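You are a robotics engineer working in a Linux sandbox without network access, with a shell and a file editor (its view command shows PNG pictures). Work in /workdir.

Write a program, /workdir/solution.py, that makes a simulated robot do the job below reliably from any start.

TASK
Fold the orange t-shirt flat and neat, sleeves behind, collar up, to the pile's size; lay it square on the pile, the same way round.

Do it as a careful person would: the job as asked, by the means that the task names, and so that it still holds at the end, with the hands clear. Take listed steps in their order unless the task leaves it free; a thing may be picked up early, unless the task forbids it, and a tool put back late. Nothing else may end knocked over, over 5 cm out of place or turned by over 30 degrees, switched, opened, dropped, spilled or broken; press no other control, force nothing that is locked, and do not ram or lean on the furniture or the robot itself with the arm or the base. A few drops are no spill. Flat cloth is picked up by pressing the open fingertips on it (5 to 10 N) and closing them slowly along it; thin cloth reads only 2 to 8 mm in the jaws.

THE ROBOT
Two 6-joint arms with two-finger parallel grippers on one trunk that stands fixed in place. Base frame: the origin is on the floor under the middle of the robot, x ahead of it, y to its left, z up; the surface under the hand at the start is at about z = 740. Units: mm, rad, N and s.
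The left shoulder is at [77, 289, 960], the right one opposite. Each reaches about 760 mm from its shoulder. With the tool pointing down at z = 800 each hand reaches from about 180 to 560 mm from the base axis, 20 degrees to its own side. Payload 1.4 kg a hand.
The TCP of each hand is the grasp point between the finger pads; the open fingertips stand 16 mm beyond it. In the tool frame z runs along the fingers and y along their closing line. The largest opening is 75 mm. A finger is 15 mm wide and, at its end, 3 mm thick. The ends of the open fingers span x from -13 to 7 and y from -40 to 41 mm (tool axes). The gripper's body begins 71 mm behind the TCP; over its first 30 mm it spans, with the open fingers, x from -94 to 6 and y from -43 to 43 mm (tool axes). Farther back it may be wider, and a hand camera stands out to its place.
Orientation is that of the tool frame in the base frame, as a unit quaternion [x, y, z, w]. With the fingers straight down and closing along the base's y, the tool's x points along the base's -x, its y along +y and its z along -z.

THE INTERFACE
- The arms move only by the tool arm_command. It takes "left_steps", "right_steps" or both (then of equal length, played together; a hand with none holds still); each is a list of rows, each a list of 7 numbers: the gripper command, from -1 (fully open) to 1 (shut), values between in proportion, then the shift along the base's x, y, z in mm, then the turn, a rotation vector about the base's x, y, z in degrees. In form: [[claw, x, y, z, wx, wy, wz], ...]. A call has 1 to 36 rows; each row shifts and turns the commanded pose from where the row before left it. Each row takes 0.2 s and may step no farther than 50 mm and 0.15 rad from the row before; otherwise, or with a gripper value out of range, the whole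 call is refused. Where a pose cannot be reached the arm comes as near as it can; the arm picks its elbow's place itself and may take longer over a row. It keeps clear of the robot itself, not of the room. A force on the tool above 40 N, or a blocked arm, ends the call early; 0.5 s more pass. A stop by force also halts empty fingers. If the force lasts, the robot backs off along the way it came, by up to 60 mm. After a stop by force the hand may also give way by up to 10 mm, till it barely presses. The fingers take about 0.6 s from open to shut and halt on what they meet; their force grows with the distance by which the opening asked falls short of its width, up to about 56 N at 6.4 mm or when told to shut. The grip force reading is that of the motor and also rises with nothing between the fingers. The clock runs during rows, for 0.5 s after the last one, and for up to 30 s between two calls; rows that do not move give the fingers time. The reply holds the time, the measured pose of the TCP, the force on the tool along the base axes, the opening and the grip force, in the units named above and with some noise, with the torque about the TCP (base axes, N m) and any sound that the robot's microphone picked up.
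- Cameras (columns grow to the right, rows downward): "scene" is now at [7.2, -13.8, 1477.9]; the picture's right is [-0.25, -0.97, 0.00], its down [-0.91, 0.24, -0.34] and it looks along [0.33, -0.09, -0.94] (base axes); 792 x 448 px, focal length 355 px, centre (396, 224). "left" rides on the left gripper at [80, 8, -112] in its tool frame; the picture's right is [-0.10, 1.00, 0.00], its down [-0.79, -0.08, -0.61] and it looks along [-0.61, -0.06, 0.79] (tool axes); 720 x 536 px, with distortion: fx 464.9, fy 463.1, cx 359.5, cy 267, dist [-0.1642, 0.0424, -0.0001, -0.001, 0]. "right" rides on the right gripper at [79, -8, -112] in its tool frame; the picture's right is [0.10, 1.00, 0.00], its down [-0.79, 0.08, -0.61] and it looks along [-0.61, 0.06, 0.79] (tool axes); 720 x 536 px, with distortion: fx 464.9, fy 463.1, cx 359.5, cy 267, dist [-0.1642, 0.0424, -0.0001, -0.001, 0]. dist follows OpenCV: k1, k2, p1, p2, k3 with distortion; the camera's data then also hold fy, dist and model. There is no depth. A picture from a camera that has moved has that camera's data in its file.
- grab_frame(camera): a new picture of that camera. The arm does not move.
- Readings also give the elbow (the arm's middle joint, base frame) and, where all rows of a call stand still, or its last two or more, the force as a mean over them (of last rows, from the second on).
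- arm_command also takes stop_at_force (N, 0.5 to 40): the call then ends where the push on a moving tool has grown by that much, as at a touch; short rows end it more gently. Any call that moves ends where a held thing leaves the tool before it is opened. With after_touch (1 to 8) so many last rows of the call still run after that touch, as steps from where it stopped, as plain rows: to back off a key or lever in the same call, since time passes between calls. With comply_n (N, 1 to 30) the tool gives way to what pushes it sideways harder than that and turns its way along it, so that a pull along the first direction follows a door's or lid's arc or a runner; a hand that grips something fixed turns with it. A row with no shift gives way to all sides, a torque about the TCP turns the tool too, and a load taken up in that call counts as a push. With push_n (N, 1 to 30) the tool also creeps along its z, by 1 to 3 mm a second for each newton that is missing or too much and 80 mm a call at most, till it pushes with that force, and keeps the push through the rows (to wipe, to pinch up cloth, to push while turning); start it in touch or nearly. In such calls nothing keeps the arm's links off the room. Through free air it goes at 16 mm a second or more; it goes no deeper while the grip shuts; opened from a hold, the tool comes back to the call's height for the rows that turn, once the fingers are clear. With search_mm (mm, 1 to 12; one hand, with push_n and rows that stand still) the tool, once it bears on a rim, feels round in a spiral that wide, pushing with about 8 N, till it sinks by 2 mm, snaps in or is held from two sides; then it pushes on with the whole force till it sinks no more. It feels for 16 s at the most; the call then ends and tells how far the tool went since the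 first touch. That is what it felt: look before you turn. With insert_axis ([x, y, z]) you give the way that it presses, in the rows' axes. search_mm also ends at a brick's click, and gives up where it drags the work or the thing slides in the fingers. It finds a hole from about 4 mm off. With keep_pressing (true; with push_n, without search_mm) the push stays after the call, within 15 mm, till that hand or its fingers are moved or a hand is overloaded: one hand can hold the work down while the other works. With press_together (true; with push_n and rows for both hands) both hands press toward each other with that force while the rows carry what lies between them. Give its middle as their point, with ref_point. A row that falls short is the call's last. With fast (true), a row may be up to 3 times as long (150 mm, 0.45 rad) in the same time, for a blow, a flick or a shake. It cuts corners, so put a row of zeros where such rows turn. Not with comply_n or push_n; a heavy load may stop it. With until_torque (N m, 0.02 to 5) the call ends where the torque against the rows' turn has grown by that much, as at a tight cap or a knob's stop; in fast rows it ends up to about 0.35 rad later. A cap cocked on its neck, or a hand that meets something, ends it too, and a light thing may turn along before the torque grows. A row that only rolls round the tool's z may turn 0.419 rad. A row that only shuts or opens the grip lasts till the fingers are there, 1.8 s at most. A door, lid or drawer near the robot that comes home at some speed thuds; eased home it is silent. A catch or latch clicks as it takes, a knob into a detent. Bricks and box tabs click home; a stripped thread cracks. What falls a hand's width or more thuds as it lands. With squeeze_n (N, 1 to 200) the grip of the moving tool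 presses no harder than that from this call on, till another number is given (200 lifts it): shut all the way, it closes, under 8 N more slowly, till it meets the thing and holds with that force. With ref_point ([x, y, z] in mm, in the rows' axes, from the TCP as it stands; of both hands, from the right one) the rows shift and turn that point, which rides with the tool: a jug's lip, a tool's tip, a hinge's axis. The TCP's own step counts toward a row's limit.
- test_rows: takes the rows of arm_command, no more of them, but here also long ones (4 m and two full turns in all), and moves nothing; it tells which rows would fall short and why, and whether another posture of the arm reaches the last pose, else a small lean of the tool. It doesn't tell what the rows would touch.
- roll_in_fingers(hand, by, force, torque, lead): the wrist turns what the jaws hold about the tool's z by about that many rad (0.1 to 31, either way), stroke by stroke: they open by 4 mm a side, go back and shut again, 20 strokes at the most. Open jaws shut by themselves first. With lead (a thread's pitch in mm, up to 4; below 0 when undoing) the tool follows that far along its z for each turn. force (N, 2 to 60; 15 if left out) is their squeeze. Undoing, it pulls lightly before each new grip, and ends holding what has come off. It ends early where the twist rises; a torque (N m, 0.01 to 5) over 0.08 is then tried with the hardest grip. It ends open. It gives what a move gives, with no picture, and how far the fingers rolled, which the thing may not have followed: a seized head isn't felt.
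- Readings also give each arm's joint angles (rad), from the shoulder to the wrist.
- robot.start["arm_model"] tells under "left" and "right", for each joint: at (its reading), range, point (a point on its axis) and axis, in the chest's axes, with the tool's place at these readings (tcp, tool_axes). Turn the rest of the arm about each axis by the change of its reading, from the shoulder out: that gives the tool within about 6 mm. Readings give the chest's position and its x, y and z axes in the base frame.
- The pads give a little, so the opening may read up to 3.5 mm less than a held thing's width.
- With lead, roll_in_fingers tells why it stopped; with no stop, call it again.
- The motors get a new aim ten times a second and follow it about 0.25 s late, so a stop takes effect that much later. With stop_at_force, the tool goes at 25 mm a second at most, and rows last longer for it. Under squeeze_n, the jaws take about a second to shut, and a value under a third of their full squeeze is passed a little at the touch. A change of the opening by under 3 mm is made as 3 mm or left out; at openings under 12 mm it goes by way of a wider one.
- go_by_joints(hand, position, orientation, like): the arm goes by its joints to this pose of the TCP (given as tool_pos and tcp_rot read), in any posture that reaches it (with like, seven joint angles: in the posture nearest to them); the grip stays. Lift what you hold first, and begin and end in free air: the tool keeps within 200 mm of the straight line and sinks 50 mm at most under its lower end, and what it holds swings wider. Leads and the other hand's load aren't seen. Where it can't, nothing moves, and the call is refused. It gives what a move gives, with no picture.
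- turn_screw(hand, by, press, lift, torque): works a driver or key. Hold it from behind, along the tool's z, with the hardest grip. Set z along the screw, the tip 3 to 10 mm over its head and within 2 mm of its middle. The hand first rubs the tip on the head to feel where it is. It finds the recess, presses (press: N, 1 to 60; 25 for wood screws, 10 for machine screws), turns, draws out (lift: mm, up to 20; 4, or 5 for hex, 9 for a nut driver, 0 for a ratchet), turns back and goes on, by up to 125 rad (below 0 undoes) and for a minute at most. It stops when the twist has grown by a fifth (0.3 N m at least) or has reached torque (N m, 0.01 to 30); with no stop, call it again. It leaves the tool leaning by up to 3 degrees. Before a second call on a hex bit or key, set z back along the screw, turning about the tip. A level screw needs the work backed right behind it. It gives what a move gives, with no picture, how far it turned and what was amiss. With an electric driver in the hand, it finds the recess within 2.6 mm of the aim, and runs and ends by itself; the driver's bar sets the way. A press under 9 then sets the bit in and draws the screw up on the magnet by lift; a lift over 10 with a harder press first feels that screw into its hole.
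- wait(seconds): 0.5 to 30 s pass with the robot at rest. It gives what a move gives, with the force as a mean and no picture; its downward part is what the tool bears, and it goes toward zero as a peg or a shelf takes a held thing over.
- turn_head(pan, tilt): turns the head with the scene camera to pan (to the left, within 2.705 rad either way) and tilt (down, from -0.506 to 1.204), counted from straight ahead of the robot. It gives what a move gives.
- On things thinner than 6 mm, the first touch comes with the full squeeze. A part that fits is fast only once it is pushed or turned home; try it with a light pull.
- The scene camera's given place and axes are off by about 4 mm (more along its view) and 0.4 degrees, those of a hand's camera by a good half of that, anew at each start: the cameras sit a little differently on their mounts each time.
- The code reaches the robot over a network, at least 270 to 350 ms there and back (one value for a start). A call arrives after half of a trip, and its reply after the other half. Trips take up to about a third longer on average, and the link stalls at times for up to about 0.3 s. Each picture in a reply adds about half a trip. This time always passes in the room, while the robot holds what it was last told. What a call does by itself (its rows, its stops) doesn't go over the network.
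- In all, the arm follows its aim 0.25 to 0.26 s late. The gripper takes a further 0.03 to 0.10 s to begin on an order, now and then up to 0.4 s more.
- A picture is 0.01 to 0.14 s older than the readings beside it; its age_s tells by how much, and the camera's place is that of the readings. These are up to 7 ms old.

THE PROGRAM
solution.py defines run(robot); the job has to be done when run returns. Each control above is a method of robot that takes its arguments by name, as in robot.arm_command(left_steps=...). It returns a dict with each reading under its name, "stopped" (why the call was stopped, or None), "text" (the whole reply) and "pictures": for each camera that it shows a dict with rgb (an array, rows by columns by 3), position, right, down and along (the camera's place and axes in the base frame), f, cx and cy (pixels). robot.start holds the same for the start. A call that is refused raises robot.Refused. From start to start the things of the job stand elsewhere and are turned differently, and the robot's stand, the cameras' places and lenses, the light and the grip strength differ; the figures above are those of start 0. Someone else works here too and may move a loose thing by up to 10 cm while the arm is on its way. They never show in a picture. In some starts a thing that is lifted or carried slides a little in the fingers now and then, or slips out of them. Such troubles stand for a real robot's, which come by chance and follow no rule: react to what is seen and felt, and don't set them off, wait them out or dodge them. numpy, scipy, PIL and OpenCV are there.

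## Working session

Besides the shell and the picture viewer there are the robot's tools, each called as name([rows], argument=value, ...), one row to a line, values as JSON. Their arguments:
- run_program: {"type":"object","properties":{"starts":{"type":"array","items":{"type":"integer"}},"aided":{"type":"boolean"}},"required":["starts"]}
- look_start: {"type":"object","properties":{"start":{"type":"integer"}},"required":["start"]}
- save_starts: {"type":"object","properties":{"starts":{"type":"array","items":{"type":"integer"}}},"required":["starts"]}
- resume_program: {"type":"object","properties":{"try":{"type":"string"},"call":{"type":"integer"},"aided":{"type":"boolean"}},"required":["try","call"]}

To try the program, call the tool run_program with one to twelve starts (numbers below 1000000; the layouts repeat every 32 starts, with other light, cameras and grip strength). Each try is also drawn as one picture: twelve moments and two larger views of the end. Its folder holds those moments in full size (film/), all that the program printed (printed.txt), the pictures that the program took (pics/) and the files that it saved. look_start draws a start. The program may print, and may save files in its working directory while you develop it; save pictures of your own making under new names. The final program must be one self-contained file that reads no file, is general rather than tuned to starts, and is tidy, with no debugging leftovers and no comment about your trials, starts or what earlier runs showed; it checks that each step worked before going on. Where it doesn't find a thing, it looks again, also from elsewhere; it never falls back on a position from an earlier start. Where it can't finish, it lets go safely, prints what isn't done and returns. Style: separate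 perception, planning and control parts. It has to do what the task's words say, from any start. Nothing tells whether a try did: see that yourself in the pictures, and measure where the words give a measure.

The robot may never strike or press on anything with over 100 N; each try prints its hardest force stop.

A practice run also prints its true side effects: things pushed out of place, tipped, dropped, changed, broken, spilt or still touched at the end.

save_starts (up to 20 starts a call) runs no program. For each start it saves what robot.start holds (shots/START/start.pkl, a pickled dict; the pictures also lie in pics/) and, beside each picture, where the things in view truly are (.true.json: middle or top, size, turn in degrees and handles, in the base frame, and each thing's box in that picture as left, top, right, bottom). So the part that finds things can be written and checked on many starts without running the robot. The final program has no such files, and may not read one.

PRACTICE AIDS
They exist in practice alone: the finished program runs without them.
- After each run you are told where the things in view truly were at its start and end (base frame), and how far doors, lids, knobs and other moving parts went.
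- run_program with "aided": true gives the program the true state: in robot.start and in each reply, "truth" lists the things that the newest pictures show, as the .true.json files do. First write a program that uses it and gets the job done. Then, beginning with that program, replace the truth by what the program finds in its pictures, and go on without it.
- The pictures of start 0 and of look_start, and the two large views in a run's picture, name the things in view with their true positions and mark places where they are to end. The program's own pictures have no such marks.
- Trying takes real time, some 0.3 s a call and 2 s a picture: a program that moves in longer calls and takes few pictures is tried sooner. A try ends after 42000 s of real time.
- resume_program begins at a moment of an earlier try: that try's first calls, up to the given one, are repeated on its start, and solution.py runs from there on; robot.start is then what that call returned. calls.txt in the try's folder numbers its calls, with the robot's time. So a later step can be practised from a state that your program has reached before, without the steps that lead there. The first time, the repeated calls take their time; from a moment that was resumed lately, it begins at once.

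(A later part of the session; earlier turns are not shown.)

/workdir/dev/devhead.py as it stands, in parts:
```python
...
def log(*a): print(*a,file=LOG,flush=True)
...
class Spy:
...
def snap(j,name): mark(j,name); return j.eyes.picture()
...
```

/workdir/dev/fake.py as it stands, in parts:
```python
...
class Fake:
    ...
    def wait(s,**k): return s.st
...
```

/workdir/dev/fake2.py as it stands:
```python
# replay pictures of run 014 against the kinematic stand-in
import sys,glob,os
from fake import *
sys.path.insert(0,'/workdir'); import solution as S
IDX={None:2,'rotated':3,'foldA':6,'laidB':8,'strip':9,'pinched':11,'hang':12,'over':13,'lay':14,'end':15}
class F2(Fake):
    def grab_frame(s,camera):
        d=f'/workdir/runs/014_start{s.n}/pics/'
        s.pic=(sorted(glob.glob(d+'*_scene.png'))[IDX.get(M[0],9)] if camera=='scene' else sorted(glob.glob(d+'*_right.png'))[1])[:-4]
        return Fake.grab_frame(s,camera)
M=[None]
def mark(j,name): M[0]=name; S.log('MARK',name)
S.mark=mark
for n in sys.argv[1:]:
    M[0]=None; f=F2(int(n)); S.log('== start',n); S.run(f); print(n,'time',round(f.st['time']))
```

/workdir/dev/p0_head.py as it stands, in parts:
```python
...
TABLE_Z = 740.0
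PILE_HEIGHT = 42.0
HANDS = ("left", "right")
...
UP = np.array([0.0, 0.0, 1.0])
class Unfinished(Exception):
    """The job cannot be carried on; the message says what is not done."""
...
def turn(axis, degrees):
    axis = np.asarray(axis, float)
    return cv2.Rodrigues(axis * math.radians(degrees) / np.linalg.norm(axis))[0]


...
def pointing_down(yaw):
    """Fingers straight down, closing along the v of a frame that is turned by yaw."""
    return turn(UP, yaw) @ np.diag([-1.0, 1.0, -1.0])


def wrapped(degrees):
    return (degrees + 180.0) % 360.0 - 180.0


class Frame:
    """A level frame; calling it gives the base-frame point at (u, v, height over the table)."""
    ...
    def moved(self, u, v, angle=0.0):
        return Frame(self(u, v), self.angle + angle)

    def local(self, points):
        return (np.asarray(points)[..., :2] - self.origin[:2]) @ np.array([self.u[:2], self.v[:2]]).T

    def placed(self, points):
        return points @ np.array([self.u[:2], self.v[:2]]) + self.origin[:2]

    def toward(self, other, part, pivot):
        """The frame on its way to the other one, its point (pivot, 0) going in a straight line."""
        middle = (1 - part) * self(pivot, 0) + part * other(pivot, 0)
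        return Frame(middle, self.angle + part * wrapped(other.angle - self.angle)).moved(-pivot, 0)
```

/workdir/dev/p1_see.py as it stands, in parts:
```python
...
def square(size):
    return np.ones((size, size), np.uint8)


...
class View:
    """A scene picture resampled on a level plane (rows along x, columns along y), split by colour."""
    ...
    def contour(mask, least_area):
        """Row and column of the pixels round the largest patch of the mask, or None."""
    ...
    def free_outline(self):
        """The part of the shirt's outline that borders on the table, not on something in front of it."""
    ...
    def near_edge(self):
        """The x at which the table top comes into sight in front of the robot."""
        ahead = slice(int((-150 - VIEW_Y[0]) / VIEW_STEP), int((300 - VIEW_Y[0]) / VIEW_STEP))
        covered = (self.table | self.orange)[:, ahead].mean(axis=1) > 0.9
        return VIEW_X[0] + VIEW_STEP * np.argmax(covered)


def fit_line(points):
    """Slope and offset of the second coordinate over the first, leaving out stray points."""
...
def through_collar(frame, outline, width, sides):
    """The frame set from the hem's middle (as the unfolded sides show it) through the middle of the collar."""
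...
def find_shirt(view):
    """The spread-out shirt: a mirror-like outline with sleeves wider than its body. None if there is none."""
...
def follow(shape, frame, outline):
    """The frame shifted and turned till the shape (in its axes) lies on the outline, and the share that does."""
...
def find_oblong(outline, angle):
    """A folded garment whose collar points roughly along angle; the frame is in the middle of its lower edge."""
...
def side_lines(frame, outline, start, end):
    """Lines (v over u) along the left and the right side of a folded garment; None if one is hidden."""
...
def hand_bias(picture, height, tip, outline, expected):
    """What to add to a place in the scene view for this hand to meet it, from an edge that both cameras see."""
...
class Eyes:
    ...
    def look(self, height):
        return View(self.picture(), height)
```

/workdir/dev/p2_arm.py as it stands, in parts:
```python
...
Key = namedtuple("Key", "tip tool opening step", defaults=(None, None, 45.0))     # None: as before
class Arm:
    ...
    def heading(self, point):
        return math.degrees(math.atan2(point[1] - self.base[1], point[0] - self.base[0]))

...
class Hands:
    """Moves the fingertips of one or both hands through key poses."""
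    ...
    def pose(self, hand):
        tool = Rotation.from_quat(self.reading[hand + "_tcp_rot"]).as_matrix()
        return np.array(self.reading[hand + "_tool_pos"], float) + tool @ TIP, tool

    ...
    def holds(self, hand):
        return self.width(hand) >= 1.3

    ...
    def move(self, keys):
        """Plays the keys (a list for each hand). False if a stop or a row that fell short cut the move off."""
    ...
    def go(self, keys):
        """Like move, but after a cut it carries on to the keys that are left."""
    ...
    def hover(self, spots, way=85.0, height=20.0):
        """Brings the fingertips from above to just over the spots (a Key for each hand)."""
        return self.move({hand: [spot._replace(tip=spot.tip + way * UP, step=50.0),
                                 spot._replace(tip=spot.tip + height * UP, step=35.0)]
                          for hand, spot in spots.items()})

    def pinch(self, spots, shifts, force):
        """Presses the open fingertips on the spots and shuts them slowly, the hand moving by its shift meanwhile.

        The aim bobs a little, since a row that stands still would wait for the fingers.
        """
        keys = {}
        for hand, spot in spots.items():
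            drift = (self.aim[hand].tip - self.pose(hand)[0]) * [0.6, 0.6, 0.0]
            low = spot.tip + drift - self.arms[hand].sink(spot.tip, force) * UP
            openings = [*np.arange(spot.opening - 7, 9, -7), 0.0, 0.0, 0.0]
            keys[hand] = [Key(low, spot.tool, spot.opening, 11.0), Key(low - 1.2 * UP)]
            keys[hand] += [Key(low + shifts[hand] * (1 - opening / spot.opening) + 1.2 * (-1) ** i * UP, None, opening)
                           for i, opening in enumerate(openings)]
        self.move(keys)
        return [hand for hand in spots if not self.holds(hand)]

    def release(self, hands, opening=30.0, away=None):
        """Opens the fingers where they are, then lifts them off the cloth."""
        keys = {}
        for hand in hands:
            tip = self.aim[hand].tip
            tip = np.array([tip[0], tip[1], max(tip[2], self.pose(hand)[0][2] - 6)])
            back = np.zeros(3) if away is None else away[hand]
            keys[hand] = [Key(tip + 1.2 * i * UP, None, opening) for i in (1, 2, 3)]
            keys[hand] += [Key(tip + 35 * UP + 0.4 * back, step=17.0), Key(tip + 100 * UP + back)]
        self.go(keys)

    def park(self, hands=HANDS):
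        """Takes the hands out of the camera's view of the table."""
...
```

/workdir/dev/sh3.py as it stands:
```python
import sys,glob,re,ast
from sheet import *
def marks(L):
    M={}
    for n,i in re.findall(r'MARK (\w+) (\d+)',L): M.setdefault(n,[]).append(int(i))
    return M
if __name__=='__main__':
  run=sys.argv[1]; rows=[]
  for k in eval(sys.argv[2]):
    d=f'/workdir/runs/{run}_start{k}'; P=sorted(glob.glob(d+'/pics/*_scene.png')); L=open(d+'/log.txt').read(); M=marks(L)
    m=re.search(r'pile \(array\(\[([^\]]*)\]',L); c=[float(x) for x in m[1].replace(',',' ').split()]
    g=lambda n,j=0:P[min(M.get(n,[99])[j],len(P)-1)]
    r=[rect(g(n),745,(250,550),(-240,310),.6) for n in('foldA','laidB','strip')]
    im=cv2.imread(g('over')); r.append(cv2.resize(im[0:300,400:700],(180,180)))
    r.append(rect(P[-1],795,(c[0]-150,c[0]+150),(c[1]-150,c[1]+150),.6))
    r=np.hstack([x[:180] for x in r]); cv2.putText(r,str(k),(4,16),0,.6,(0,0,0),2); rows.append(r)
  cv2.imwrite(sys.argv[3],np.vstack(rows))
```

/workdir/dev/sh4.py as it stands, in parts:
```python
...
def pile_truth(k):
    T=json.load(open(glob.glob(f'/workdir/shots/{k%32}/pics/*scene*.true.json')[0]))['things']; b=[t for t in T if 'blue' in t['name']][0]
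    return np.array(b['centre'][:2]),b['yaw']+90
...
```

```bash
cd /workdir/dev; cp p3_job.py p3_job_e12.py; cp p2_arm.py p2_arm_e12.py; python - <<'E'
s=open('p2_arm.py').read()
a=s.index("    def pinch(self"); b=s.index("    def release(self")
s=s[:a]+'''    def stroke(self, hand, spot, shift, force, tilt):
        """Keys that press the open fingertips on the spot and shut them slowly, the hand moving by shift meanwhile.

        The aim is tipped against the way the soft arm gives. It bobs a little, since a row that stands still
        would wait for the fingers.
        """
        arm = self.arms[hand]
        sink, outward = arm.sink(spot.tip, force), Frame(arm.base, arm.heading(spot.tip))
        tool = turn(outward.v, tilt + 0.095 * sink - 0.08 * shift @ outward.u) @ spot.tool
        low = spot.tip + (self.aim[hand].tip - self.pose(hand)[0]) * [0.6, 0.6, 0.0] - sink * UP
        openings = [spot.opening, *np.arange(spot.opening - 7, 9, -7), 0.0, 0.0, 0.0]
        return [Key(low, tool, spot.opening, 11.0)] + [
            Key(low + shift * (1 - opening / spot.opening) - 1.2 * (-1) ** i * UP, tool, opening)
            for i, opening in enumerate(openings)]

    def pinch(self, spots, shifts, force):
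        """Pinches up the cloth. A hand that comes up empty strokes it smooth and tries again at another tilt."""
        for tilt, more in ((0.0, 0.0), (5.0, 2.0), (-6.0, 2.0), (10.0, 4.0)):
            if not self.hover(spots, way=45.0):
                continue
            strokes = {hand: self.stroke(hand, spot, shifts[hand], force + more, tilt) for hand, spot in spots.items()}
            self.move(strokes)
            spots = {hand: spot for hand, spot in spots.items() if not self.holds(hand)}
            if not spots:
                return True
            log('EMPTY', list(spots))  #DEV
            self.move({hand: strokes[hand][:0:-1] + [spot._replace(tip=spot.tip + 20 * UP, step=15.0)]
                       for hand, spot in spots.items()})
        return False

'''+s[b:]
open('p2_arm.py','w').write(s)
E
cat > p3_job.py <<'E'
# ---------------------------------------------------------------- planning

SIDE_GRIPS = {"left": 0.825, "right": 0.115}      # along the shirt, as parts of its length
SIDE_OPENING = 45.0
HALF_OPENING = 72.0


def level_tool(arm, tip, yaw):
    """Fingers down, leaning no more than the reach needs, if possible with both fingertips at one height."""
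    tool = pointing_down(yaw)
    leaned = arm.leaned(tip + 15 * UP, tool, tool[:, 1])
    if leaned is None or leaned[2, 2] > -math.cos(math.radians(35)):
        leaned = arm.leaned(tip + 15 * UP, tool)
    return tool if leaned is None else leaned


def work_place(edge, pile):
    """Where the shirt's hem is to lie for folding: collar to the left, on the table, clear of the pile."""
    left_most = max(pile.frame(u, pile.width / 2)[1] for u in (0, pile.length))
    return Frame((max(402.0, edge + 160), max(-185.0, left_most + 62)), 94)


def plan_turn(arms, shirt, goal):
    """Keys that press on two points of the shirt and slide it, flat and taut, to the frame goal."""
    start = shirt.frame
    points, yaws = {}, {}
    for hand, v, x, span, twist in (("left", 0.435, 605, (0.6, 0.7), 45), ("right", -0.315, 262, (0.125, 0.29), 100)):
        u = (x - start(0, v * shirt.width)[0]) / max(start.u[0], 0.5)
        points[hand] = np.array([np.clip(u, span[0] * shirt.length, span[1] * shirt.length), v * shirt.width])
        yaws[hand] = arms[hand].heading(start(*points[hand])) - twist
    middle = np.mean(list(points.values()), axis=0)
    keys = {hand: [] for hand in HANDS}
    for part in np.linspace(0, 1, 7):
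        frame = start.toward(goal, part, shirt.length / 2)
        for hand, point in points.items():
            tip = frame(*(point + 6 * part * (point - middle) / np.linalg.norm(point - middle)))
            tool = pointing_down(yaws[hand] + wrapped(frame.angle - start.angle))
            keys[hand].append(Key(tip - arms[hand].sink(tip, 6.0) * UP, tool, 0.0, 32.0 if part else 11.0))
    return keys


def strip_widths(shirt, pile):
    """Width between the side folds at each hand.

    It is the pile's at the chest. Half way down, the two flaps just overlap, so that one pinch takes them both.
    """
    chest, middle = pile.width + P['chest'], shirt.width / 2 - P['lap']
    slope = (chest - middle) / (SIDE_GRIPS["left"] - 0.48)
    return {hand: middle + slope * (SIDE_GRIPS[hand] - 0.48) for hand in HANDS}


def side_spot(arm, hand, frame, u, v):
    tip = frame(u, v)
    return Key(tip, level_tool(arm, tip, frame.angle - (180 if hand == "left" else 0)), SIDE_OPENING)


def plan_side_fold(frame, side, u, line, tool, top, travel):
    """Keys that lift the fold line over the shirt till the flap hangs free, and lay it back on the flap."""
    inner = line - SIDE_OPENING / 2 + 2
    over, high = top
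    way = ((-4, 22, 40.0), (-0.45 * over, 0.8 * high, 40.0), (-over, high, 40.0),
           (-0.5 * over, 0.5 * high + 4, 30.0), (-10, 20, 30.0), (travel, 10, 30.0))
    return [Key(frame(u, side * (inner + out), height), tool, None, step) for out, height, step in way]


def highest_lift(line, folded, beyond, slack):
    """How far over and up a fold line may go without pulling at the side that is folded already."""
    span = line - SIDE_OPENING / 2 + 2 + folded
    return span + beyond, math.sqrt(span ** 2 - beyond ** 2) - slack


class Laying:
    """Keys that draw the doubled shirt, hanging from the hand, over the pile from its far end."""

    def __init__(self, arm, centre, tool, hanging):
        self.centre, self.hanging = centre, hanging
        self.end = P['end'] - hanging / 2
        yaw = max(centre.angle - 90, arm.heading(centre(self.end, 0)) - 112)
        self.tool = turn(UP, yaw - math.degrees(math.atan2(-tool[0, 1], tool[1, 1]))) @ tool

    def key(self, u, v, height, step, lean=0.0):
        tip = self.centre(u, v, PILE_HEIGHT + height)
        lean = min(lean, P['lean'], float(np.interp(tip[0], [193, 215, 260, 330], [-22, 0, 0, 45])))
        return Key(tip, turn(-self.centre.v, lean) @ self.tool, None, step)

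    def above(self, far):
        return self.key(1.07 * self.hanging, far, self.hanging + 55, 35.0)

    def draw(self, far, near):
        return [self.key(1.02 * self.hanging, far, self.hanging - 5, 25.0),
                self.key(0.26 * self.hanging, (far + near) / 2, 0.51 * self.hanging, 28.0),
                self.key(self.end + 25, near, 35, 25.0, 35)]

    def lift(self, near):
        return [self.key(0.26 * self.hanging, near, 0.61 * self.hanging, 35.0),
                self.key(0.66 * self.hanging, near, self.hanging + 25, 35.0)]

    def set_down(self, pull, near):
        return self.key(self.end + 25 - pull, near, 16, 15.0, 45)


# ---------------------------------------------------------------- the job

class Job:
    def __init__(self, robot):
        self.hands = Hands(robot)
        self.eyes = Eyes(robot)
        self.arms = self.hands.arms
        self.bias = {hand: np.zeros(2) for hand in HANDS}

    def for_hand(self, hand, frame):
        """A frame from the scene view, where this hand finds it."""
        return Frame(frame.origin[:2] + self.bias[hand], frame.angle)

    def sight(self, spots, outline, height, across=None):
        """Hovers over the spots and renews the hands' biases from the cloth's edge (a straight one: across it)."""
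        self.hands.hover(spots, height=25.0)
        for hand in spots:
            bias = hand_bias(self.eyes.picture(hand), height, self.hands.pose(hand)[0], outline, self.bias[hand])
            if bias is not None:
                change = bias - self.bias[hand]
                self.bias[hand] += change if across is None else across * (change @ across)

    def see_pile(self, picture):
        view = View(picture, PILE_HEIGHT - 8)
        pile = find_oblong(view.outline(view.blue), 0)
        log('pile', pile and (pile.frame(pile.length / 2, 0), round(pile.frame.angle, 1), np.round(pile[1:])))  #DEV
        return pile

    def see_shirt(self, view):
        shirt = find_shirt(view)
        log('shirt', shirt and (shirt.frame.origin, round(shirt.frame.angle, 1), round(shirt.length), round(shirt.width)))  #DEV
        if shirt is None:
            raise Unfinished("the shirt is not seen lying spread out")
        return shirt

    def slide(self, keys):
        spots = {hand: own[0]._replace(tip=np.append(own[0].tip[:2], TABLE_Z)) for hand, own in keys.items()}
        if self.hands.hover(spots):
            self.hands.go(keys)
        self.hands.go({hand: [Key(self.hands.aim[hand].tip * [1, 1, 0] + (TABLE_Z + height) * UP, step=step)
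                              for height, step in ((20, 20.0), (95, 45.0))] for hand in keys})
        self.hands.park()

    def fold_side(self, shirt, frame, outline, side, lines, tops, travel):
        corners = {"left": (shirt.length - 35, 72), "right": (32, shirt.width / 2 - 25)}
        self.sight({hand: side_spot(self.arms[hand], hand, self.for_hand(hand, frame), u, side * v)
                    for hand, (u, v) in corners.items()}, outline, 3)
        spots, keys = {}, {}
        for hand in HANDS:
            own, u = self.for_hand(hand, frame), SIDE_GRIPS[hand] * shirt.length
            spots[hand] = side_spot(self.arms[hand], hand, own, u, side * lines[hand])
            keys[hand] = plan_side_fold(own, side, u, lines[hand], spots[hand].tool, tops[hand], travel)
        if not self.hands.pinch(spots, dict.fromkeys(HANDS, -side * P['shift'] * frame.v), 9.0):
            raise Unfinished("the shirt's side could not be pinched up")
        self.hands.go(keys)
        if side < 0: snap(self, 'laidB')  #DEV
        self.hands.release(HANDS)
        self.hands.park()

    def make_strip(self):
        self.hands.park()
        picture = self.eyes.picture()
        view = View(picture, 2)
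        self.pile, self.edge = self.see_pile(picture), view.near_edge()
        shirt, goal = self.see_shirt(view), work_place(self.edge, self.pile)
        for _ in range(3):
            self.slide(plan_turn(self.arms, shirt, goal))
            mark(self, 'rotated')  #DEV
            shirt = self.see_shirt(self.eyes.look(2))
            if abs(shirt.frame.angle - 90) < 12:
                break
        widths = strip_widths(shirt, self.pile)
        lines = {hand: widths[hand] / 2 + extra for hand, extra in zip(HANDS, (6, 2))}
        self.fold_side(shirt, shirt.frame, shirt.frame.placed(shirt.outline), 1, lines, dict(zip(HANDS, P['topA'])),
                       float(np.clip(shirt.frame(0, 70)[0] - self.edge - 25, 22, 32)))
        mark(self, 'foldA')  #DEV
        outline = self.eyes.look(4).free_outline()
        frame, share = follow(shirt.outline[shirt.outline[:, 1] < 50], shirt.frame, outline)
        frame = through_collar(frame, outline, shirt.width, (-1,))
        own = frame.local(outline)
        edge = fit_line(own[(own[:, 0] > 30) & (own[:, 0] < 0.85 * shirt.length) & (own[:, 1] > 40)])
        folded = {hand: np.polyval(edge, SIDE_GRIPS[hand] * shirt.length) for hand in HANDS}
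        lines = {hand: float(np.clip(widths[hand] - folded[hand], widths[hand] / 2 - 12, widths[hand] / 2 + 10))
                 for hand in HANDS}
        tops = {hand: highest_lift(lines[hand], folded[hand], *top) for hand, top in zip(HANDS, P['topB'])}
        log('foldA', frame.origin, round(frame.angle, 1), round(share, 2), np.array([*folded.values()]), 'vB', np.array([*lines.values()]), 'aim', np.array([*widths.values()]))  #DEV
        self.fold_side(shirt, frame, outline, -1, lines, tops, P['drag'])
        mark(self, 'strip')  #DEV

    def pick_up(self):
        hands, arm = self.hands, self.arms["right"]
        picture = self.eyes.picture()
        view = View(picture, 8)
        outline = view.outline(view.orange)
        strip = find_oblong(outline, 90)
        log('oblong', strip and (strip.frame.origin, round(strip.frame.angle, 1), np.round(strip[1:])))  #DEV
        if strip is None or strip.width > 200:
            raise Unfinished("the shirt's sides are not folded")
        self.pile = self.see_pile(picture)
        u = strip.length / 2 - P['long']
        frame = self.for_hand("right", strip.frame)
        tool = level_tool(arm, frame(u, 0, 2), frame.angle - 90)
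        self.sight({"right": Key(frame(u, strip.width / 2 - 35, 8), tool, HALF_OPENING)}, outline, 8, frame.v[:2])
        left, right = (np.polyval(line, u) for line in side_lines(strip.frame, outline, u - 50, u + 50))
        middle, self.fold_width = (left + right) / 2, left - right
        centre = print_centre(view, strip.frame)
        log('half line W %.0f mid %.0f print %.0f' % (left - right, middle, centre))  #DEV
        frame = self.for_hand("right", strip.frame).moved(u, middle + float(np.clip(0.6 * (middle - centre), -5, 5)))
        spot = {"right": Key(frame(0, 0, 2), tool, HALF_OPENING)}
        if not hands.pinch(spot, {"right": np.zeros(3)}, 10.0):
            raise Unfinished("the shirt's middle could not be pinched up")
        log('got', frame.local(hands.pose('right')[0]), hands.width('right'))  #DEV
        if self.fold_width > 168 or hands.width("right") < 5.5:
            tip = frame(0, 0, 14)
            hands.go({"right": [Key(tip, tool, None, 25.0)] + [
                Key(tip + 1.2 * (i % 2) * UP, tool, opening) for i, opening in enumerate((20.0, 40.0, 75.0, 75.0))]})
            hands.move({"right": hands.stroke("right", spot["right"]._replace(opening=75.0), np.zeros(3), 10.0, 0.0)})
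            log('got2', frame.local(hands.pose('right')[0]), hands.width('right'))  #DEV
        hanging = strip.length - u - 33
        u, v = frame.local(hands.pose("right")[0])
        hands.go({"right": [Key(frame(u, v, 40), tool, None, 25.0), Key(frame(u + 15, v, hanging + 95), tool, None, 35.0)]})
        return tool, hanging

    def lay(self, tool, hanging):
        hands = self.hands
        centre = self.pile.frame.moved(self.pile.length / 2, 0)
        laying = Laying(self.arms["right"], self.for_hand("right", centre), tool, hanging)
        far = near = 0.0
        for attempt in range(3):
            hands.go({"right": (laying.lift(near) if attempt else []) + [laying.above(far)]})
            if not attempt: snap(self, 'over')  #DEV
            else: self.eyes.robot.wait(seconds=0.5)
            hands.go({"right": laying.draw(far, near)})
            reach, collar, width, fold = held_state(self, centre, laying.end + 25)
            near -= float(np.clip(fold, -20, 20))
            if abs(collar) < 9 and (attempt or not P['twice']):
                break
            far -= float(np.clip(collar, -35, 35))
        hands.go({"right": [laying.set_down(float(np.clip(reach - 110, 12, 45)), near)]})
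        hands.release(["right"], P['wr'], {"right": np.array([20.0, 0.0, 0.0])})
        hands.park(["right"])
        snap(self, 'end')  #DEV

E
cat > e13.py <<'E'
def held_state(j,Q,s):
    v=View(snap(j,'lay'),PILE_HEIGHT+14); own=Q.local(v.outline(v.orange)); u,w=own.T
    far=np.mean([u[(side*(w-np.median(w))>25)].max() for side in(1,-1)])
    band=w[(u>far-95)&(u<far-45)]; hi,lo=np.percentile(band,[90,10])
    near=w[(u>s+10)&(u<s+55)]; near=np.percentile(near,85)-j.fold_width/2 if len(near)>10 else 0.
    log('held far %.0f collar mid %.0f W %.0f near mid %.0f'%(far,(hi+lo)/2,hi-lo,near))
    return far,(hi+lo)/2,hi-lo,near
def print_centre(v,frame):
    r,g,b=cv2.split(v.image); inside=np.zeros(r.shape,np.uint8)
    cv2.fillPoly(inside,[v.contour(v.orange,12000)[:,::-1].astype(np.int32)],1)
    white=(cv2.erode(inside,square(9))>0)&(b>0.7*r)
    p=frame.local(View.points(np.argwhere(white)))
    return (np.percentile(p[:,1],3)+np.percentile(p[:,1],97))/2 if len(p)>100 else 0.
D=dict(chest=0,lap=9,end=2,lean=0,shift=20,topA=((205,150),(190,135)),topB=((40,5),(25,10)),drag=15,long=9,twice=False,wr=50.)
B2=dict(topB=((35,12),(20,18)))
VAR={22:dict(),25:dict(),0:dict(B2),2:dict(),5:dict(lean=45),7:dict(B2,lean=45),9:dict(B2),10:dict(twice=True),12:dict(B2,twice=True),14:dict(drag=25),16:dict(B2,drag=25),17:dict(wr=70.)}
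E
cat > tail.py <<'E'
P={}
def pick(robot):
    t=next(t for t in robot.start['truth'] if 'blue' in t['name']); c=np.array(t['centre'][:2])
    k=min(PILES,key=lambda k:np.linalg.norm(c-PILES[k])); P.update({**D,**VAR.get(k,{})}); log(k,P)
def run(robot):
    pick(robot); j=Job(Spy(robot))
    try: j.make_strip(); j.lay(*j.pick_up())
    except Unfinished as e: log('UNFINISHED',e); print('unfinished:',e)
E
python - <<'E'
from sh4 import pile_truth
open('tail.py','a').write('PILES='+str({k:tuple(int(x) for x in pile_truth(k)[0]) for k in range(32)})+'\n')
E
cat p0_head.py p1_see.py p2_arm.py p3_job.py devhead.py e13.py tail.py > ../solution.py; cat fake.py; sed -i "s/014_start/017_start/; s/^IDX=.*/from sh3 import marks/; s/\[IDX.get(M\[0\],9)\]/[marks(open(d+'..\/log.txt').read()).get(M[0],[1])[0]]/" fake2.py; python fake2.py 29 6 3 19 2>&1 | tail; grep -E "reach|held|half line|^foldA" log.txt | head -30
```

```text
# kinematic stand-in for the robot: checks row limits and reach
import sys,pickle,json,glob,numpy as np,cv2
from scipy.spatial.transform import Rotation as Rot
sys.path.insert(0,'/workdir/dev')
import kin
class Fake:
    class Refused(Exception): pass
    def __init__(s,n,pic=None):
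        s.start=pickle.load(open(f'/workdir/shots/{n}/start.pkl','rb')); s.start['truth']=json.load(open(f'/workdir/shots/{n}/pics/000_scene.true.json'))['things']
        s.st=dict(s.start); s.st['stopped']=None; s.arms=kin.load(n); s.q={h:s.arms[h].q0 for h in s.arms}; s.n=n; s.pic=pic
    def arm_command(s,left_steps=None,right_steps=None,**kw):
        s.st=dict(s.st)
        for h,rr in(('left',left_steps),('right',right_steps)):
            if rr is None: continue
            assert 1<=len(rr)<=36; n=len(rr)
            p=np.array(s.st[h+'_tool_pos']);R=Rot.from_quat(s.st[h+'_tcp_rot'])
            for r in rr:
                assert -1<=r[0]<=1 and np.linalg.norm(r[1:4])<=50.0001 and np.radians(np.linalg.norm(r[4:]))<=.15,r
                p=p+r[1:4];R=Rot.from_rotvec(np.radians(r[4:]))*R
                s.q[h],e=s.arms[h].ik(p,R.as_matrix(),s.q[h])
                c=p+R.apply([80,0,-112])
                if c[2]<775: print('camera low',s.n,'t=%.1f'%s.st['time'],h,c.round())
                if e>2: print('!!! unreachable',s.n,'t=%.1f'%s.st['time'],h,p.round(),round(e))
            s.st[h+'_tool_pos']=list(p);s.st[h+'_tcp_rot']=list(R.as_quat()); s.st[h+'_width']=max(5,(1-rr[-1][0])*37.5)
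        s.st['time']+=.2*n+.8
        return s.st
    def grab_frame(s,camera):
        s.st['time']+=.45; s.st=dict(s.st)
        d=s.pic or f'/workdir/shots/{s.n}/pics/000_scene'; c={k:np.array(v) for k,v in json.load(open(d+'.json')).items()}; c['rgb']=cv2.imread(d+'.png')[...,::-1].copy()
        s.st['pictures']={'scene':c,'right':c,'left':c}; return s.st
    def turn_head(s,**k): return s.st
    def wait(s,**k): return s.st
if __name__=='__main__':
    sys.path.insert(0,'/workdir'); import solution as S
    for n in sys.argv[1:]:
        f=Fake(int(n)); T=f.start['truth']; o=[t for t in T if 'orange' in t['name']][0]; b=[t for t in T if 'orange' not in t['name']][0]
        c=np.array(o['own_corners'])[:,:2]; hem=c[:2].mean(0); d=np.array(o['neck'][:2])-hem
        S.Job.see_pile=lambda s,p:S.Oblong(S.Frame(b['centre'],b['yaw']+90).moved(-114,0),229,189,0,0)
        S.Job.see_shirt=lambda s,v:S.Shirt(S.Frame(hem,np.degrees(np.arctan2(d[1],d[0]))),442,332,None)
        S.View.near_edge=lambda s:max(190,hem[0]-75); S.Eyes.calibrate=lambda s,p:True
        if hasattr(S,'JOB'): S.JOB.clear()
        S.log('== start',n); S.run(f); print(n,'time',round(f.st['time']))
29 time 90
6 time 106
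3 time 111
19 time 110
foldA [ 403. -193.  740.] 88.0 1.0 [92. 82.] vB [80. 63.] aim [172. 145.]
half line W 147 mid 1 print 3
held far 127 collar mid 6 W 167 near mid -1
foldA [ 361. -181.  740.] 87.1 1.0 [89. 81.] vB [83. 56.] aim [172. 136.]
half line W 159 mid 1 print 2
held far 120 collar mid 24 W 167 near mid 23
held far 120 collar mid 24 W 167 near mid 23
held far 120 collar mid 24 W 167 near mid 23
foldA [407. -81. 740.] 93.1 1.0 [88. 85.] vB [82. 59.] aim [170. 143.]
half line W 167 mid 1 print 1
held far 148 collar mid 37 W 188 near mid -2
held far 148 collar mid 37 W 188 near mid -2
held far 148 collar mid 37 W 188 near mid -2
foldA [ 363. -202.  740.] 84.2 1.0 [89. 78.] vB [85. 62.] aim [174. 139.]
half line W 147 mid 1 print 5
held far 134 collar mid 15 W 176 near mid 16
held far 134 collar mid 15 W 176 near mid 16
held far 134 collar mid 15 W 176 near mid 16
```

run_program(starts=[22,25,32,34,37,39,41,42,44,46,48,49], aided=true)

```text
start 22: the program ran to its end; ended at 92 s after 40 calls; force stops 0; side effects: none; picture: runs/018_start22/film.png
truly, at the start (base frame, mm): orange t-shirt middle [449.0, 69.0, 742.0], its own corners (two of the hem, then the upper outer ends) [[246.0, 269.0, 742.0], [195.0, -60.0, 742.0], [524.0, -198.0, 743.0], [601.0, 301.0, 743.0]], the middle of its top edge [650.0, 38.0, 742.0], 100% lying open; folded blue t-shirt middle [321.0, -323.0, 771.0], turned -84.0 degrees; folded white t-shirt middle [321.0, -316.0, 750.0], turned -87.0 degrees
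truly, at the end (base frame, mm): orange t-shirt middle [321.0, -333.0, 797.0], its own corners (two of the hem, then the upper outer ends) [[402.0, -329.0, 786.0], [385.0, -300.0, 790.0], [385.0, -287.0, 799.0], [405.0, -372.0, 795.0]], the middle of its top edge [434.0, -337.0, 790.0], 23% lying open; folded blue t-shirt middle [321.0, -323.0, 771.0], turned -84.0 degrees; folded white t-shirt middle [321.0, -316.0, 750.0], turned -87.0 degrees

start 25: the program ran to its end; ended at 92 s after 41 calls; force stops 0; side effects: none; picture: runs/018_start25/film.png
truly, at the start (base frame, mm): orange t-shirt middle [434.0, 24.0, 742.0], its own corners (two of the hem, then the upper outer ends) [[230.0, 223.0, 742.0], [180.0, -106.0, 742.0], [510.0, -243.0, 743.0], [585.0, 256.0, 743.0]], the middle of its top edge [635.0, -7.0, 742.0], 100% lying open; folded blue t-shirt middle [324.0, -404.0, 771.0], turned -107.0 degrees; folded white t-shirt middle [322.0, -400.0, 750.0], turned -109.0 degrees
truly, at the end (base frame, mm): orange t-shirt middle [311.0, -409.0, 798.0], its own corners (two of the hem, then the upper outer ends) [[399.0, -429.0, 793.0], [397.0, -448.0, 791.0], [370.0, -393.0, 799.0], [373.0, -427.0, 801.0]], the middle of its top edge [418.0, -447.0, 783.0], 24% lying open; folded blue t-shirt middle [324.0, -404.0, 771.0], turned -107.0 degrees; folded white t-shirt middle [322.0, -400.0, 750.0], turned -109.0 degrees

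start 32: the program ran to its end; ended at 99 s after 45 calls; force stops 0; side effects: none; picture: runs/018_start32/film.png
truly, at the start (base frame, mm): orange t-shirt middle [464.0, -24.0, 742.0], its own corners (two of the hem, then the upper outer ends) [[212.0, 110.0, 742.0], [257.0, -220.0, 742.0], [612.0, -259.0, 743.0], [544.0, 241.0, 743.0]], the middle of its top edge [665.0, 3.0, 742.0], 100% lying open; folded blue t-shirt middle [303.0, -463.0, 771.0], turned -90.0 degrees; folded white t-shirt middle [302.0, -461.0, 750.0], turned -92.0 degrees
truly, at the end (base frame, mm): orange t-shirt middle [303.0, -462.0, 799.0], its own corners (two of the hem, then the upper outer ends) [[380.0, -479.0, 783.0], [358.0, -480.0, 783.0], [367.0, -414.0, 793.0], [385.0, -478.0, 785.0]], the middle of its top edge [422.0, -486.0, 780.0], 27% lying open; folded blue t-shirt middle [303.0, -463.0, 771.0], turned -90.0 degrees; folded white t-shirt middle [302.0, -461.0, 750.0], turned -92.0 degrees

start 34: the program ran to its end; ended at 90 s after 40 calls; force stops 0; side effects: none; picture: runs/018_start34/film.png
truly, at the start (base frame, mm): orange t-shirt middle [510.0, 138.0, 742.0], its own corners (two of the hem, then the upper outer ends) [[286.0, 314.0, 742.0], [272.0, -19.0, 742.0], [614.0, -120.0, 743.0], [636.0, 385.0, 743.0]], the middle of its top edge [713.0, 129.0, 742.0], 100% lying open; folded blue t-shirt middle [395.0, -276.0, 771.0], turned -75.0 degrees; folded white t-shirt middle [394.0, -267.0, 750.0], turned -78.0 degrees
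truly, at the end (base frame, mm): orange t-shirt middle [393.0, -276.0, 798.0], its own corners (two of the hem, then the upper outer ends) [[488.0, -274.0, 790.0], [461.0, -234.0, 791.0], [441.0, -227.0, 798.0], [470.0, -311.0, 794.0]], the middle of its top edge [491.0, -252.0, 783.0], 24% lying open; folded blue t-shirt middle [395.0, -276.0, 771.0], turned -75.0 degrees; folded white t-shirt middle [394.0, -267.0, 750.0], turned -78.0 degrees

start 37: the program ran to its end; ended at 95 s after 41 calls; force stops 0; side effects: none; picture: runs/018_start37/film.png
truly, at the start (base frame, mm): orange t-shirt middle [489.0, 18.0, 742.0], its own corners (two of the hem, then the upper outer ends) [[230.0, 138.0, 742.0], [293.0, -189.0, 742.0], [649.0, -208.0, 743.0], [554.0, 287.0, 743.0]], the middle of its top edge [688.0, 56.0, 742.0], 100% lying open; folded blue t-shirt middle [482.0, -393.0, 771.0], turned -107.0 degrees; folded white t-shirt middle [480.0, -389.0, 750.0], turned -110.0 degrees
truly, at the end (base frame, mm): orange t-shirt middle [469.0, -392.0, 799.0], its own corners (two of the hem, then the upper outer ends) [[574.0, -418.0, 800.0], [570.0, -409.0, 796.0], [500.0, -407.0, 805.0], [521.0, -421.0, 806.0]], the middle of its top edge [557.0, -439.0, 809.0], 22% lying open; folded blue t-shirt middle [482.0, -393.0, 771.0], turned -107.0 degrees; folded white t-shirt middle [480.0, -389.0, 750.0], turned -110.0 degrees

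start 39: the program ran to its end; ended at 94 s after 41 calls; force stops 0; side effects: none; picture: runs/018_start39/film.png
truly, at the start (base frame, mm): orange t-shirt middle [489.0, 106.0, 742.0], its own corners (two of the hem, then the upper outer ends) [[250.0, 262.0, 742.0], [265.0, -71.0, 742.0], [615.0, -141.0, 743.0], [593.0, 363.0, 743.0]], the middle of its top edge [692.0, 115.0, 742.0], 100% lying open; folded blue t-shirt middle [515.0, -362.0, 771.0], turned -98.0 degrees; folded white t-shirt middle [513.0, -364.0, 750.0], turned -101.0 degrees
truly, at the end (base frame, mm): orange t-shirt middle [508.0, -363.0, 797.0], its own corners (two of the hem, then the upper outer ends) [[591.0, -383.0, 801.0], [596.0, -378.0, 796.0], [564.0, -342.0, 801.0], [573.0, -427.0, 798.0]], the middle of its top edge [602.0, -388.0, 783.0], 24% lying open; folded blue t-shirt middle [515.0, -362.0, 771.0], turned -98.0 degrees; folded white t-shirt middle [513.0, -364.0, 750.0], turned -101.0 degrees

start 41: the program crashed; ended at 100 s after 43 calls; force stops 0; side effects: sport tee is still touched; picture: runs/018_start41/film.png
truly, at the start (base frame, mm): orange t-shirt middle [452.0, 33.0, 742.0], its own corners (two of the hem, then the upper outer ends) [[216.0, 192.0, 742.0], [226.0, -141.0, 742.0], [575.0, -216.0, 743.0], [559.0, 289.0, 743.0]], the middle of its top edge [655.0, 39.0, 742.0], 100% lying open; folded blue t-shirt middle [343.0, -400.0, 771.0], turned -120.0 degrees; folded white t-shirt middle [342.0, -392.0, 750.0], turned -122.0 degrees
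truly, at the end (base frame, mm): orange t-shirt middle [333.0, -398.0, 801.0], its own corners (two of the hem, then the upper outer ends) [[408.0, -432.0, 790.0], [390.0, -483.0, 789.0], [383.0, -416.0, 800.0], [368.0, -409.0, 807.0]], the middle of its top edge [429.0, -457.0, 800.0], 25% lying open; folded blue t-shirt middle [343.0, -400.0, 771.0], turned -120.0 degrees; folded white t-shirt middle [342.0, -392.0, 750.0], turned -122.0 degrees
truly, parts that move: washing machine start button slides from 0 (shut) to 2 (open) mm: -0 at the start, -0 to -0 on the way, -0 at the end
Traceback (most recent call last):
  File "solution.py", line 829, in run
    try: j.make_strip(); j.lay(*j.pick_up())
                         ~~~~~^^^^^^^^^^^^^^
  File "solution.py", line 766, in lay
    reach, collar, width, fold = held_state(self, centre, laying.end + 25)
                                 ~~~~~~~~~~^^^^^^^^^^^^^^^^^^^^^^^^^^^^^^^
  File "solution.py", line 808, in held_state
    v=View(snap(j,'lay'),PILE_HEIGHT+14); own=Q.local(v.outline(v.orange)); u,w=own.T
                                              ~~~~~~~^^^^^^^^^^^^^^^^^^^^^
  File "solution.py", line 63, in local
    return (np.asarray(points)[..., :2] - self.origin[:2]) @ np.array([self.u[:2], self.v[:2]]).T
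            ~~~~~~~~~~~~~~~~~~^^^^^^^^^
IndexError: too many indices for array: array is 0-dimensional, but 1 were indexed

start 42: the program ran to its end; ended at 105 s after 45 calls; force stops 0; side effects: none; picture: runs/018_start42/film.png
truly, at the start (base frame, mm): orange t-shirt middle [451.0, 2.0, 742.0], its own corners (two of the hem, then the upper outer ends) [[274.0, 226.0, 742.0], [182.0, -94.0, 742.0], [492.0, -272.0, 743.0], [631.0, 213.0, 743.0]], the middle of its top edge [646.0, -54.0, 742.0], 100% lying open; folded blue t-shirt middle [343.0, -425.0, 771.0], turned -82.0 degrees; folded white t-shirt middle [343.0, -418.0, 750.0], turned -85.0 degrees
truly, at the end (base frame, mm): orange t-shirt middle [337.0, -424.0, 798.0], its own corners (two of the hem, then the upper outer ends) [[438.0, -448.0, 795.0], [415.0, -382.0, 792.0], [388.0, -385.0, 801.0], [391.0, -442.0, 794.0]], the middle of its top edge [449.0, -418.0, 800.0], 22% lying open; folded blue t-shirt middle [343.0, -425.0, 771.0], turned -82.0 degrees; folded white t-shirt middle [343.0, -418.0, 750.0], turned -85.0 degrees

start 44: the program ran to its end; ended at 107 s after 44 calls; force stops 0; side effects: none; picture: runs/018_start44/film.png
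truly, at the start (base frame, mm): orange t-shirt middle [482.0, 161.0, 742.0], its own corners (two of the hem, then the upper outer ends) [[276.0, 358.0, 742.0], [230.0, 28.0, 742.0], [561.0, -105.0, 743.0], [630.0, 395.0, 743.0]], the middle of its top edge [683.0, 133.0, 742.0], 100% lying open; folded blue t-shirt middle [363.0, -308.0, 771.0], turned -102.0 degrees; folded white t-shirt middle [361.0, -307.0, 750.0], turned -105.0 degrees
truly, at the end (base frame, mm): orange t-shirt middle [354.0, -306.0, 795.0], its own corners (two of the hem, then the upper outer ends) [[450.0, -322.0, 792.0], [446.0, -349.0, 790.0], [410.0, -276.0, 796.0], [408.0, -304.0, 790.0]], the middle of its top edge [466.0, -330.0, 785.0], 25% lying open; folded blue t-shirt middle [363.0, -308.0, 771.0], turned -102.0 degrees; folded white t-shirt middle [361.0, -307.0, 750.0], turned -105.0 degrees

start 46: the program ran to its end; ended at 108 s after 49 calls; force stops 0; side effects: none; picture: runs/018_start46/film.png
truly, at the start (base frame, mm): orange t-shirt middle [473.0, 27.0, 742.0], its own corners (two of the hem, then the upper outer ends) [[267.0, 225.0, 742.0], [220.0, -105.0, 742.0], [551.0, -239.0, 743.0], [622.0, 261.0, 743.0]], the middle of its top edge [674.0, -2.0, 742.0], 100% lying open; folded blue t-shirt middle [390.0, -400.0, 771.0], turned -115.0 degrees; folded white t-shirt middle [389.0, -391.0, 750.0], turned -118.0 degrees
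truly, at the end (base frame, mm): orange t-shirt middle [383.0, -406.0, 797.0], its own corners (two of the hem, then the upper outer ends) [[475.0, -457.0, 789.0], [431.0, -489.0, 790.0], [462.0, -402.0, 799.0], [407.0, -477.0, 796.0]], the middle of its top edge [462.0, -475.0, 783.0], 26% lying open; folded blue t-shirt middle [390.0, -400.0, 771.0], turned -115.0 degrees; folded white t-shirt middle [389.0, -391.0, 750.0], turned -118.0 degrees

start 48: the program ran to its end; ended at 91 s after 41 calls; force stops 0; side effects: none; picture: runs/018_start48/film.png
truly, at the start (base frame, mm): orange t-shirt middle [462.0, 126.0, 742.0], its own corners (two of the hem, then the upper outer ends) [[201.0, 240.0, 742.0], [271.0, -85.0, 742.0], [627.0, -96.0, 743.0], [521.0, 397.0, 743.0]], the middle of its top edge [660.0, 169.0, 742.0], 100% lying open; folded blue t-shirt middle [321.0, -301.0, 771.0], turned -78.0 degrees; folded white t-shirt middle [320.0, -292.0, 750.0], turned -80.0 degrees
truly, at the end (base frame, mm): orange t-shirt middle [317.0, -295.0, 798.0], its own corners (two of the hem, then the upper outer ends) [[405.0, -251.0, 790.0], [418.0, -288.0, 786.0], [369.0, -263.0, 791.0], [357.0, -261.0, 823.0]], the middle of its top edge [422.0, -288.0, 796.0], 23% lying open; folded blue t-shirt middle [321.0, -302.0, 771.0], turned -78.0 degrees; folded white t-shirt middle [320.0, -292.0, 750.0], turned -80.0 degrees
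truly, parts that move: washing machine start button slides from 0 (shut) to 2 (open) mm: -0 at the start, -0 to -0 on the way, -0 at the end

start 49: the program crashed; ended at 88 s after 36 calls; force stops 0; side effects: sport tee is still touched; picture: runs/018_start49/film.png
truly, at the start (base frame, mm): orange t-shirt middle [461.0, 68.0, 742.0], its own corners (two of the hem, then the upper outer ends) [[258.0, 268.0, 742.0], [207.0, -61.0, 742.0], [536.0, -199.0, 743.0], [613.0, 300.0, 743.0]], the middle of its top edge [662.0, 37.0, 742.0], 100% lying open; folded blue t-shirt middle [331.0, -351.0, 771.0], turned -116.0 degrees; folded white t-shirt middle [330.0, -342.0, 750.0], turned -119.0 degrees
truly, at the end (base frame, mm): orange t-shirt middle [342.0, -350.0, 803.0], its own corners (two of the hem, then the upper outer ends) [[439.0, -384.0, 788.0], [417.0, -419.0, 794.0], [399.0, -346.0, 802.0], [389.0, -373.0, 793.0]], the middle of its top edge [435.0, -397.0, 786.0], 22% lying open; folded blue t-shirt middle [331.0, -351.0, 771.0], turned -116.0 degrees; folded white t-shirt middle [330.0, -342.0, 750.0], turned -119.0 degrees
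Traceback (most recent call last):
  File "solution.py", line 829, in run
    try: j.make_strip(); j.lay(*j.pick_up())
                         ~~~~~^^^^^^^^^^^^^^
  File "solution.py", line 766, in lay
    reach, collar, width, fold = held_state(self, centre, laying.end + 25)
                                 ~~~~~~~~~~^^^^^^^^^^^^^^^^^^^^^^^^^^^^^^^
  File "solution.py", line 808, in held_state
    v=View(snap(j,'lay'),PILE_HEIGHT+14); own=Q.local(v.outline(v.orange)); u,w=own.T
                                              ~~~~~~~^^^^^^^^^^^^^^^^^^^^^
  File "solution.py", line 63, in local
    return (np.asarray(points)[..., :2] - self.origin[:2]) @ np.array([self.u[:2], self.v[:2]]).T
            ~~~~~~~~~~~~~~~~~~^^^^^^^^^
IndexError: too many indices for array: array is 0-dimensional, but 1 were indexed
```

```bash
cd /workdir/dev; cat > rep.sh <<'E'
# rep.sh RUN starts...
r=$1; shift; python sh4.py "[('$r',k,-1,795) for k in ($(echo $@ | tr ' ' ','),)]" /tmp/s2.png
for k in $@; do L=../runs/${r}_start$k/log.txt; echo "$k A$(grep '^foldA' $L | tail -1| sed 's/^[^]]*\] [-0-9.]* [0-9.]* \[/[/' | tr -d '.') | $(grep '^half line' $L| cut -c11-) | $(grep '^got' $L | tr '\n' ' ') $(grep -E 'EMPTY|UNFIN|!!!' $L | sort | uniq -c| head -3 | tr '\n' ' ') $(grep '^snap' $L | tail -1 | grep -o "top_z': [0-9]*" | cut -c9-) |$(grep '^held' $L | sed 's/held far//; s/collar mid/c/; s/near mid/n/' | tr '\n' ';')"; done
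E
bash rep.sh 018 22 25 32 34 37 39 41 42 44 46 48 49
```

```text
22 A[91 79] vB [79 62] aim [170 141] | W 142 mid 0 print -3 | got [ 6. -6.] 8.1   822 | 127 c -7 W 170 n -21;
25 A[96 66] vB [74 75] aim [170 141] | W 155 mid 0 print -9 | got [ 9. -4.] 8.8   820 | 121 c -7 W 165 n -20;
32 A[79 58] vB [90 81] aim [169 141] | W 145 mid 5 print -11 | got [10. -0.] 8.0   837 | 127 c 16 W 206 n 4; 127 c 4 W 205 n -4;
34 A[86 77] vB [87 65] aim [172 142] | W 144 mid 0 print -4 | got [ 7. -5.] 8.2   822 | 130 c 6 W 172 n -11;
37 A[95 78] vB [76 68] aim [172 147] | W 156 mid -0 print -5 | got [11. -5.] 8.4   831 | 145 c -5 W 161 n -2;
39 A[93 56] vB [78 80] aim [171 139] | W 147 mid 1 print -7 | got [ 8. -3.] 7.7   825 | 126 c -2 W 165 n -5;
41 A[80 65] vB [89 72] aim [169 138] | W 170 mid 1 print -2 | got [ 9. -1.] 6.8 got2 [11. -4.] 4.3   853 | 108 c 26 W 137 n -7;
42 A[88 79] vB [82 63] aim [171 143] | W 143 mid 1 print -1 | got [ 4. -2.] 9.0   821 | 125 c -17 W 154 n -20; 121 c 3 W 151 n -3;
44 A[93 67] vB [81 74] aim [175 141] | W 164 mid 1 print -2 | got [13. -5.] 9.0   819 | 133 c -3 W 162 n 0; 134 c -2 W 162 n 0;
46 A[85 66] vB [89 77] aim [174 143] | W 162 mid 0 print -6 | got [14. -3.] 8.0   820 | 125 c 34 W 117 n 5; 119 c 23 W 107 n -3; 68 c 34 W 85 n -3;
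48 A[89 74] vB [79 70] aim [168 144] | W 166 mid 0 print -12 | got [12. -5.] 8.2   828 | 129 c 8 W 162 n -1;
49 A[86 68] vB [86 73] aim [173 142] | W 157 mid 0 print -4 | got [12. -3.] 7.2   848 |
```

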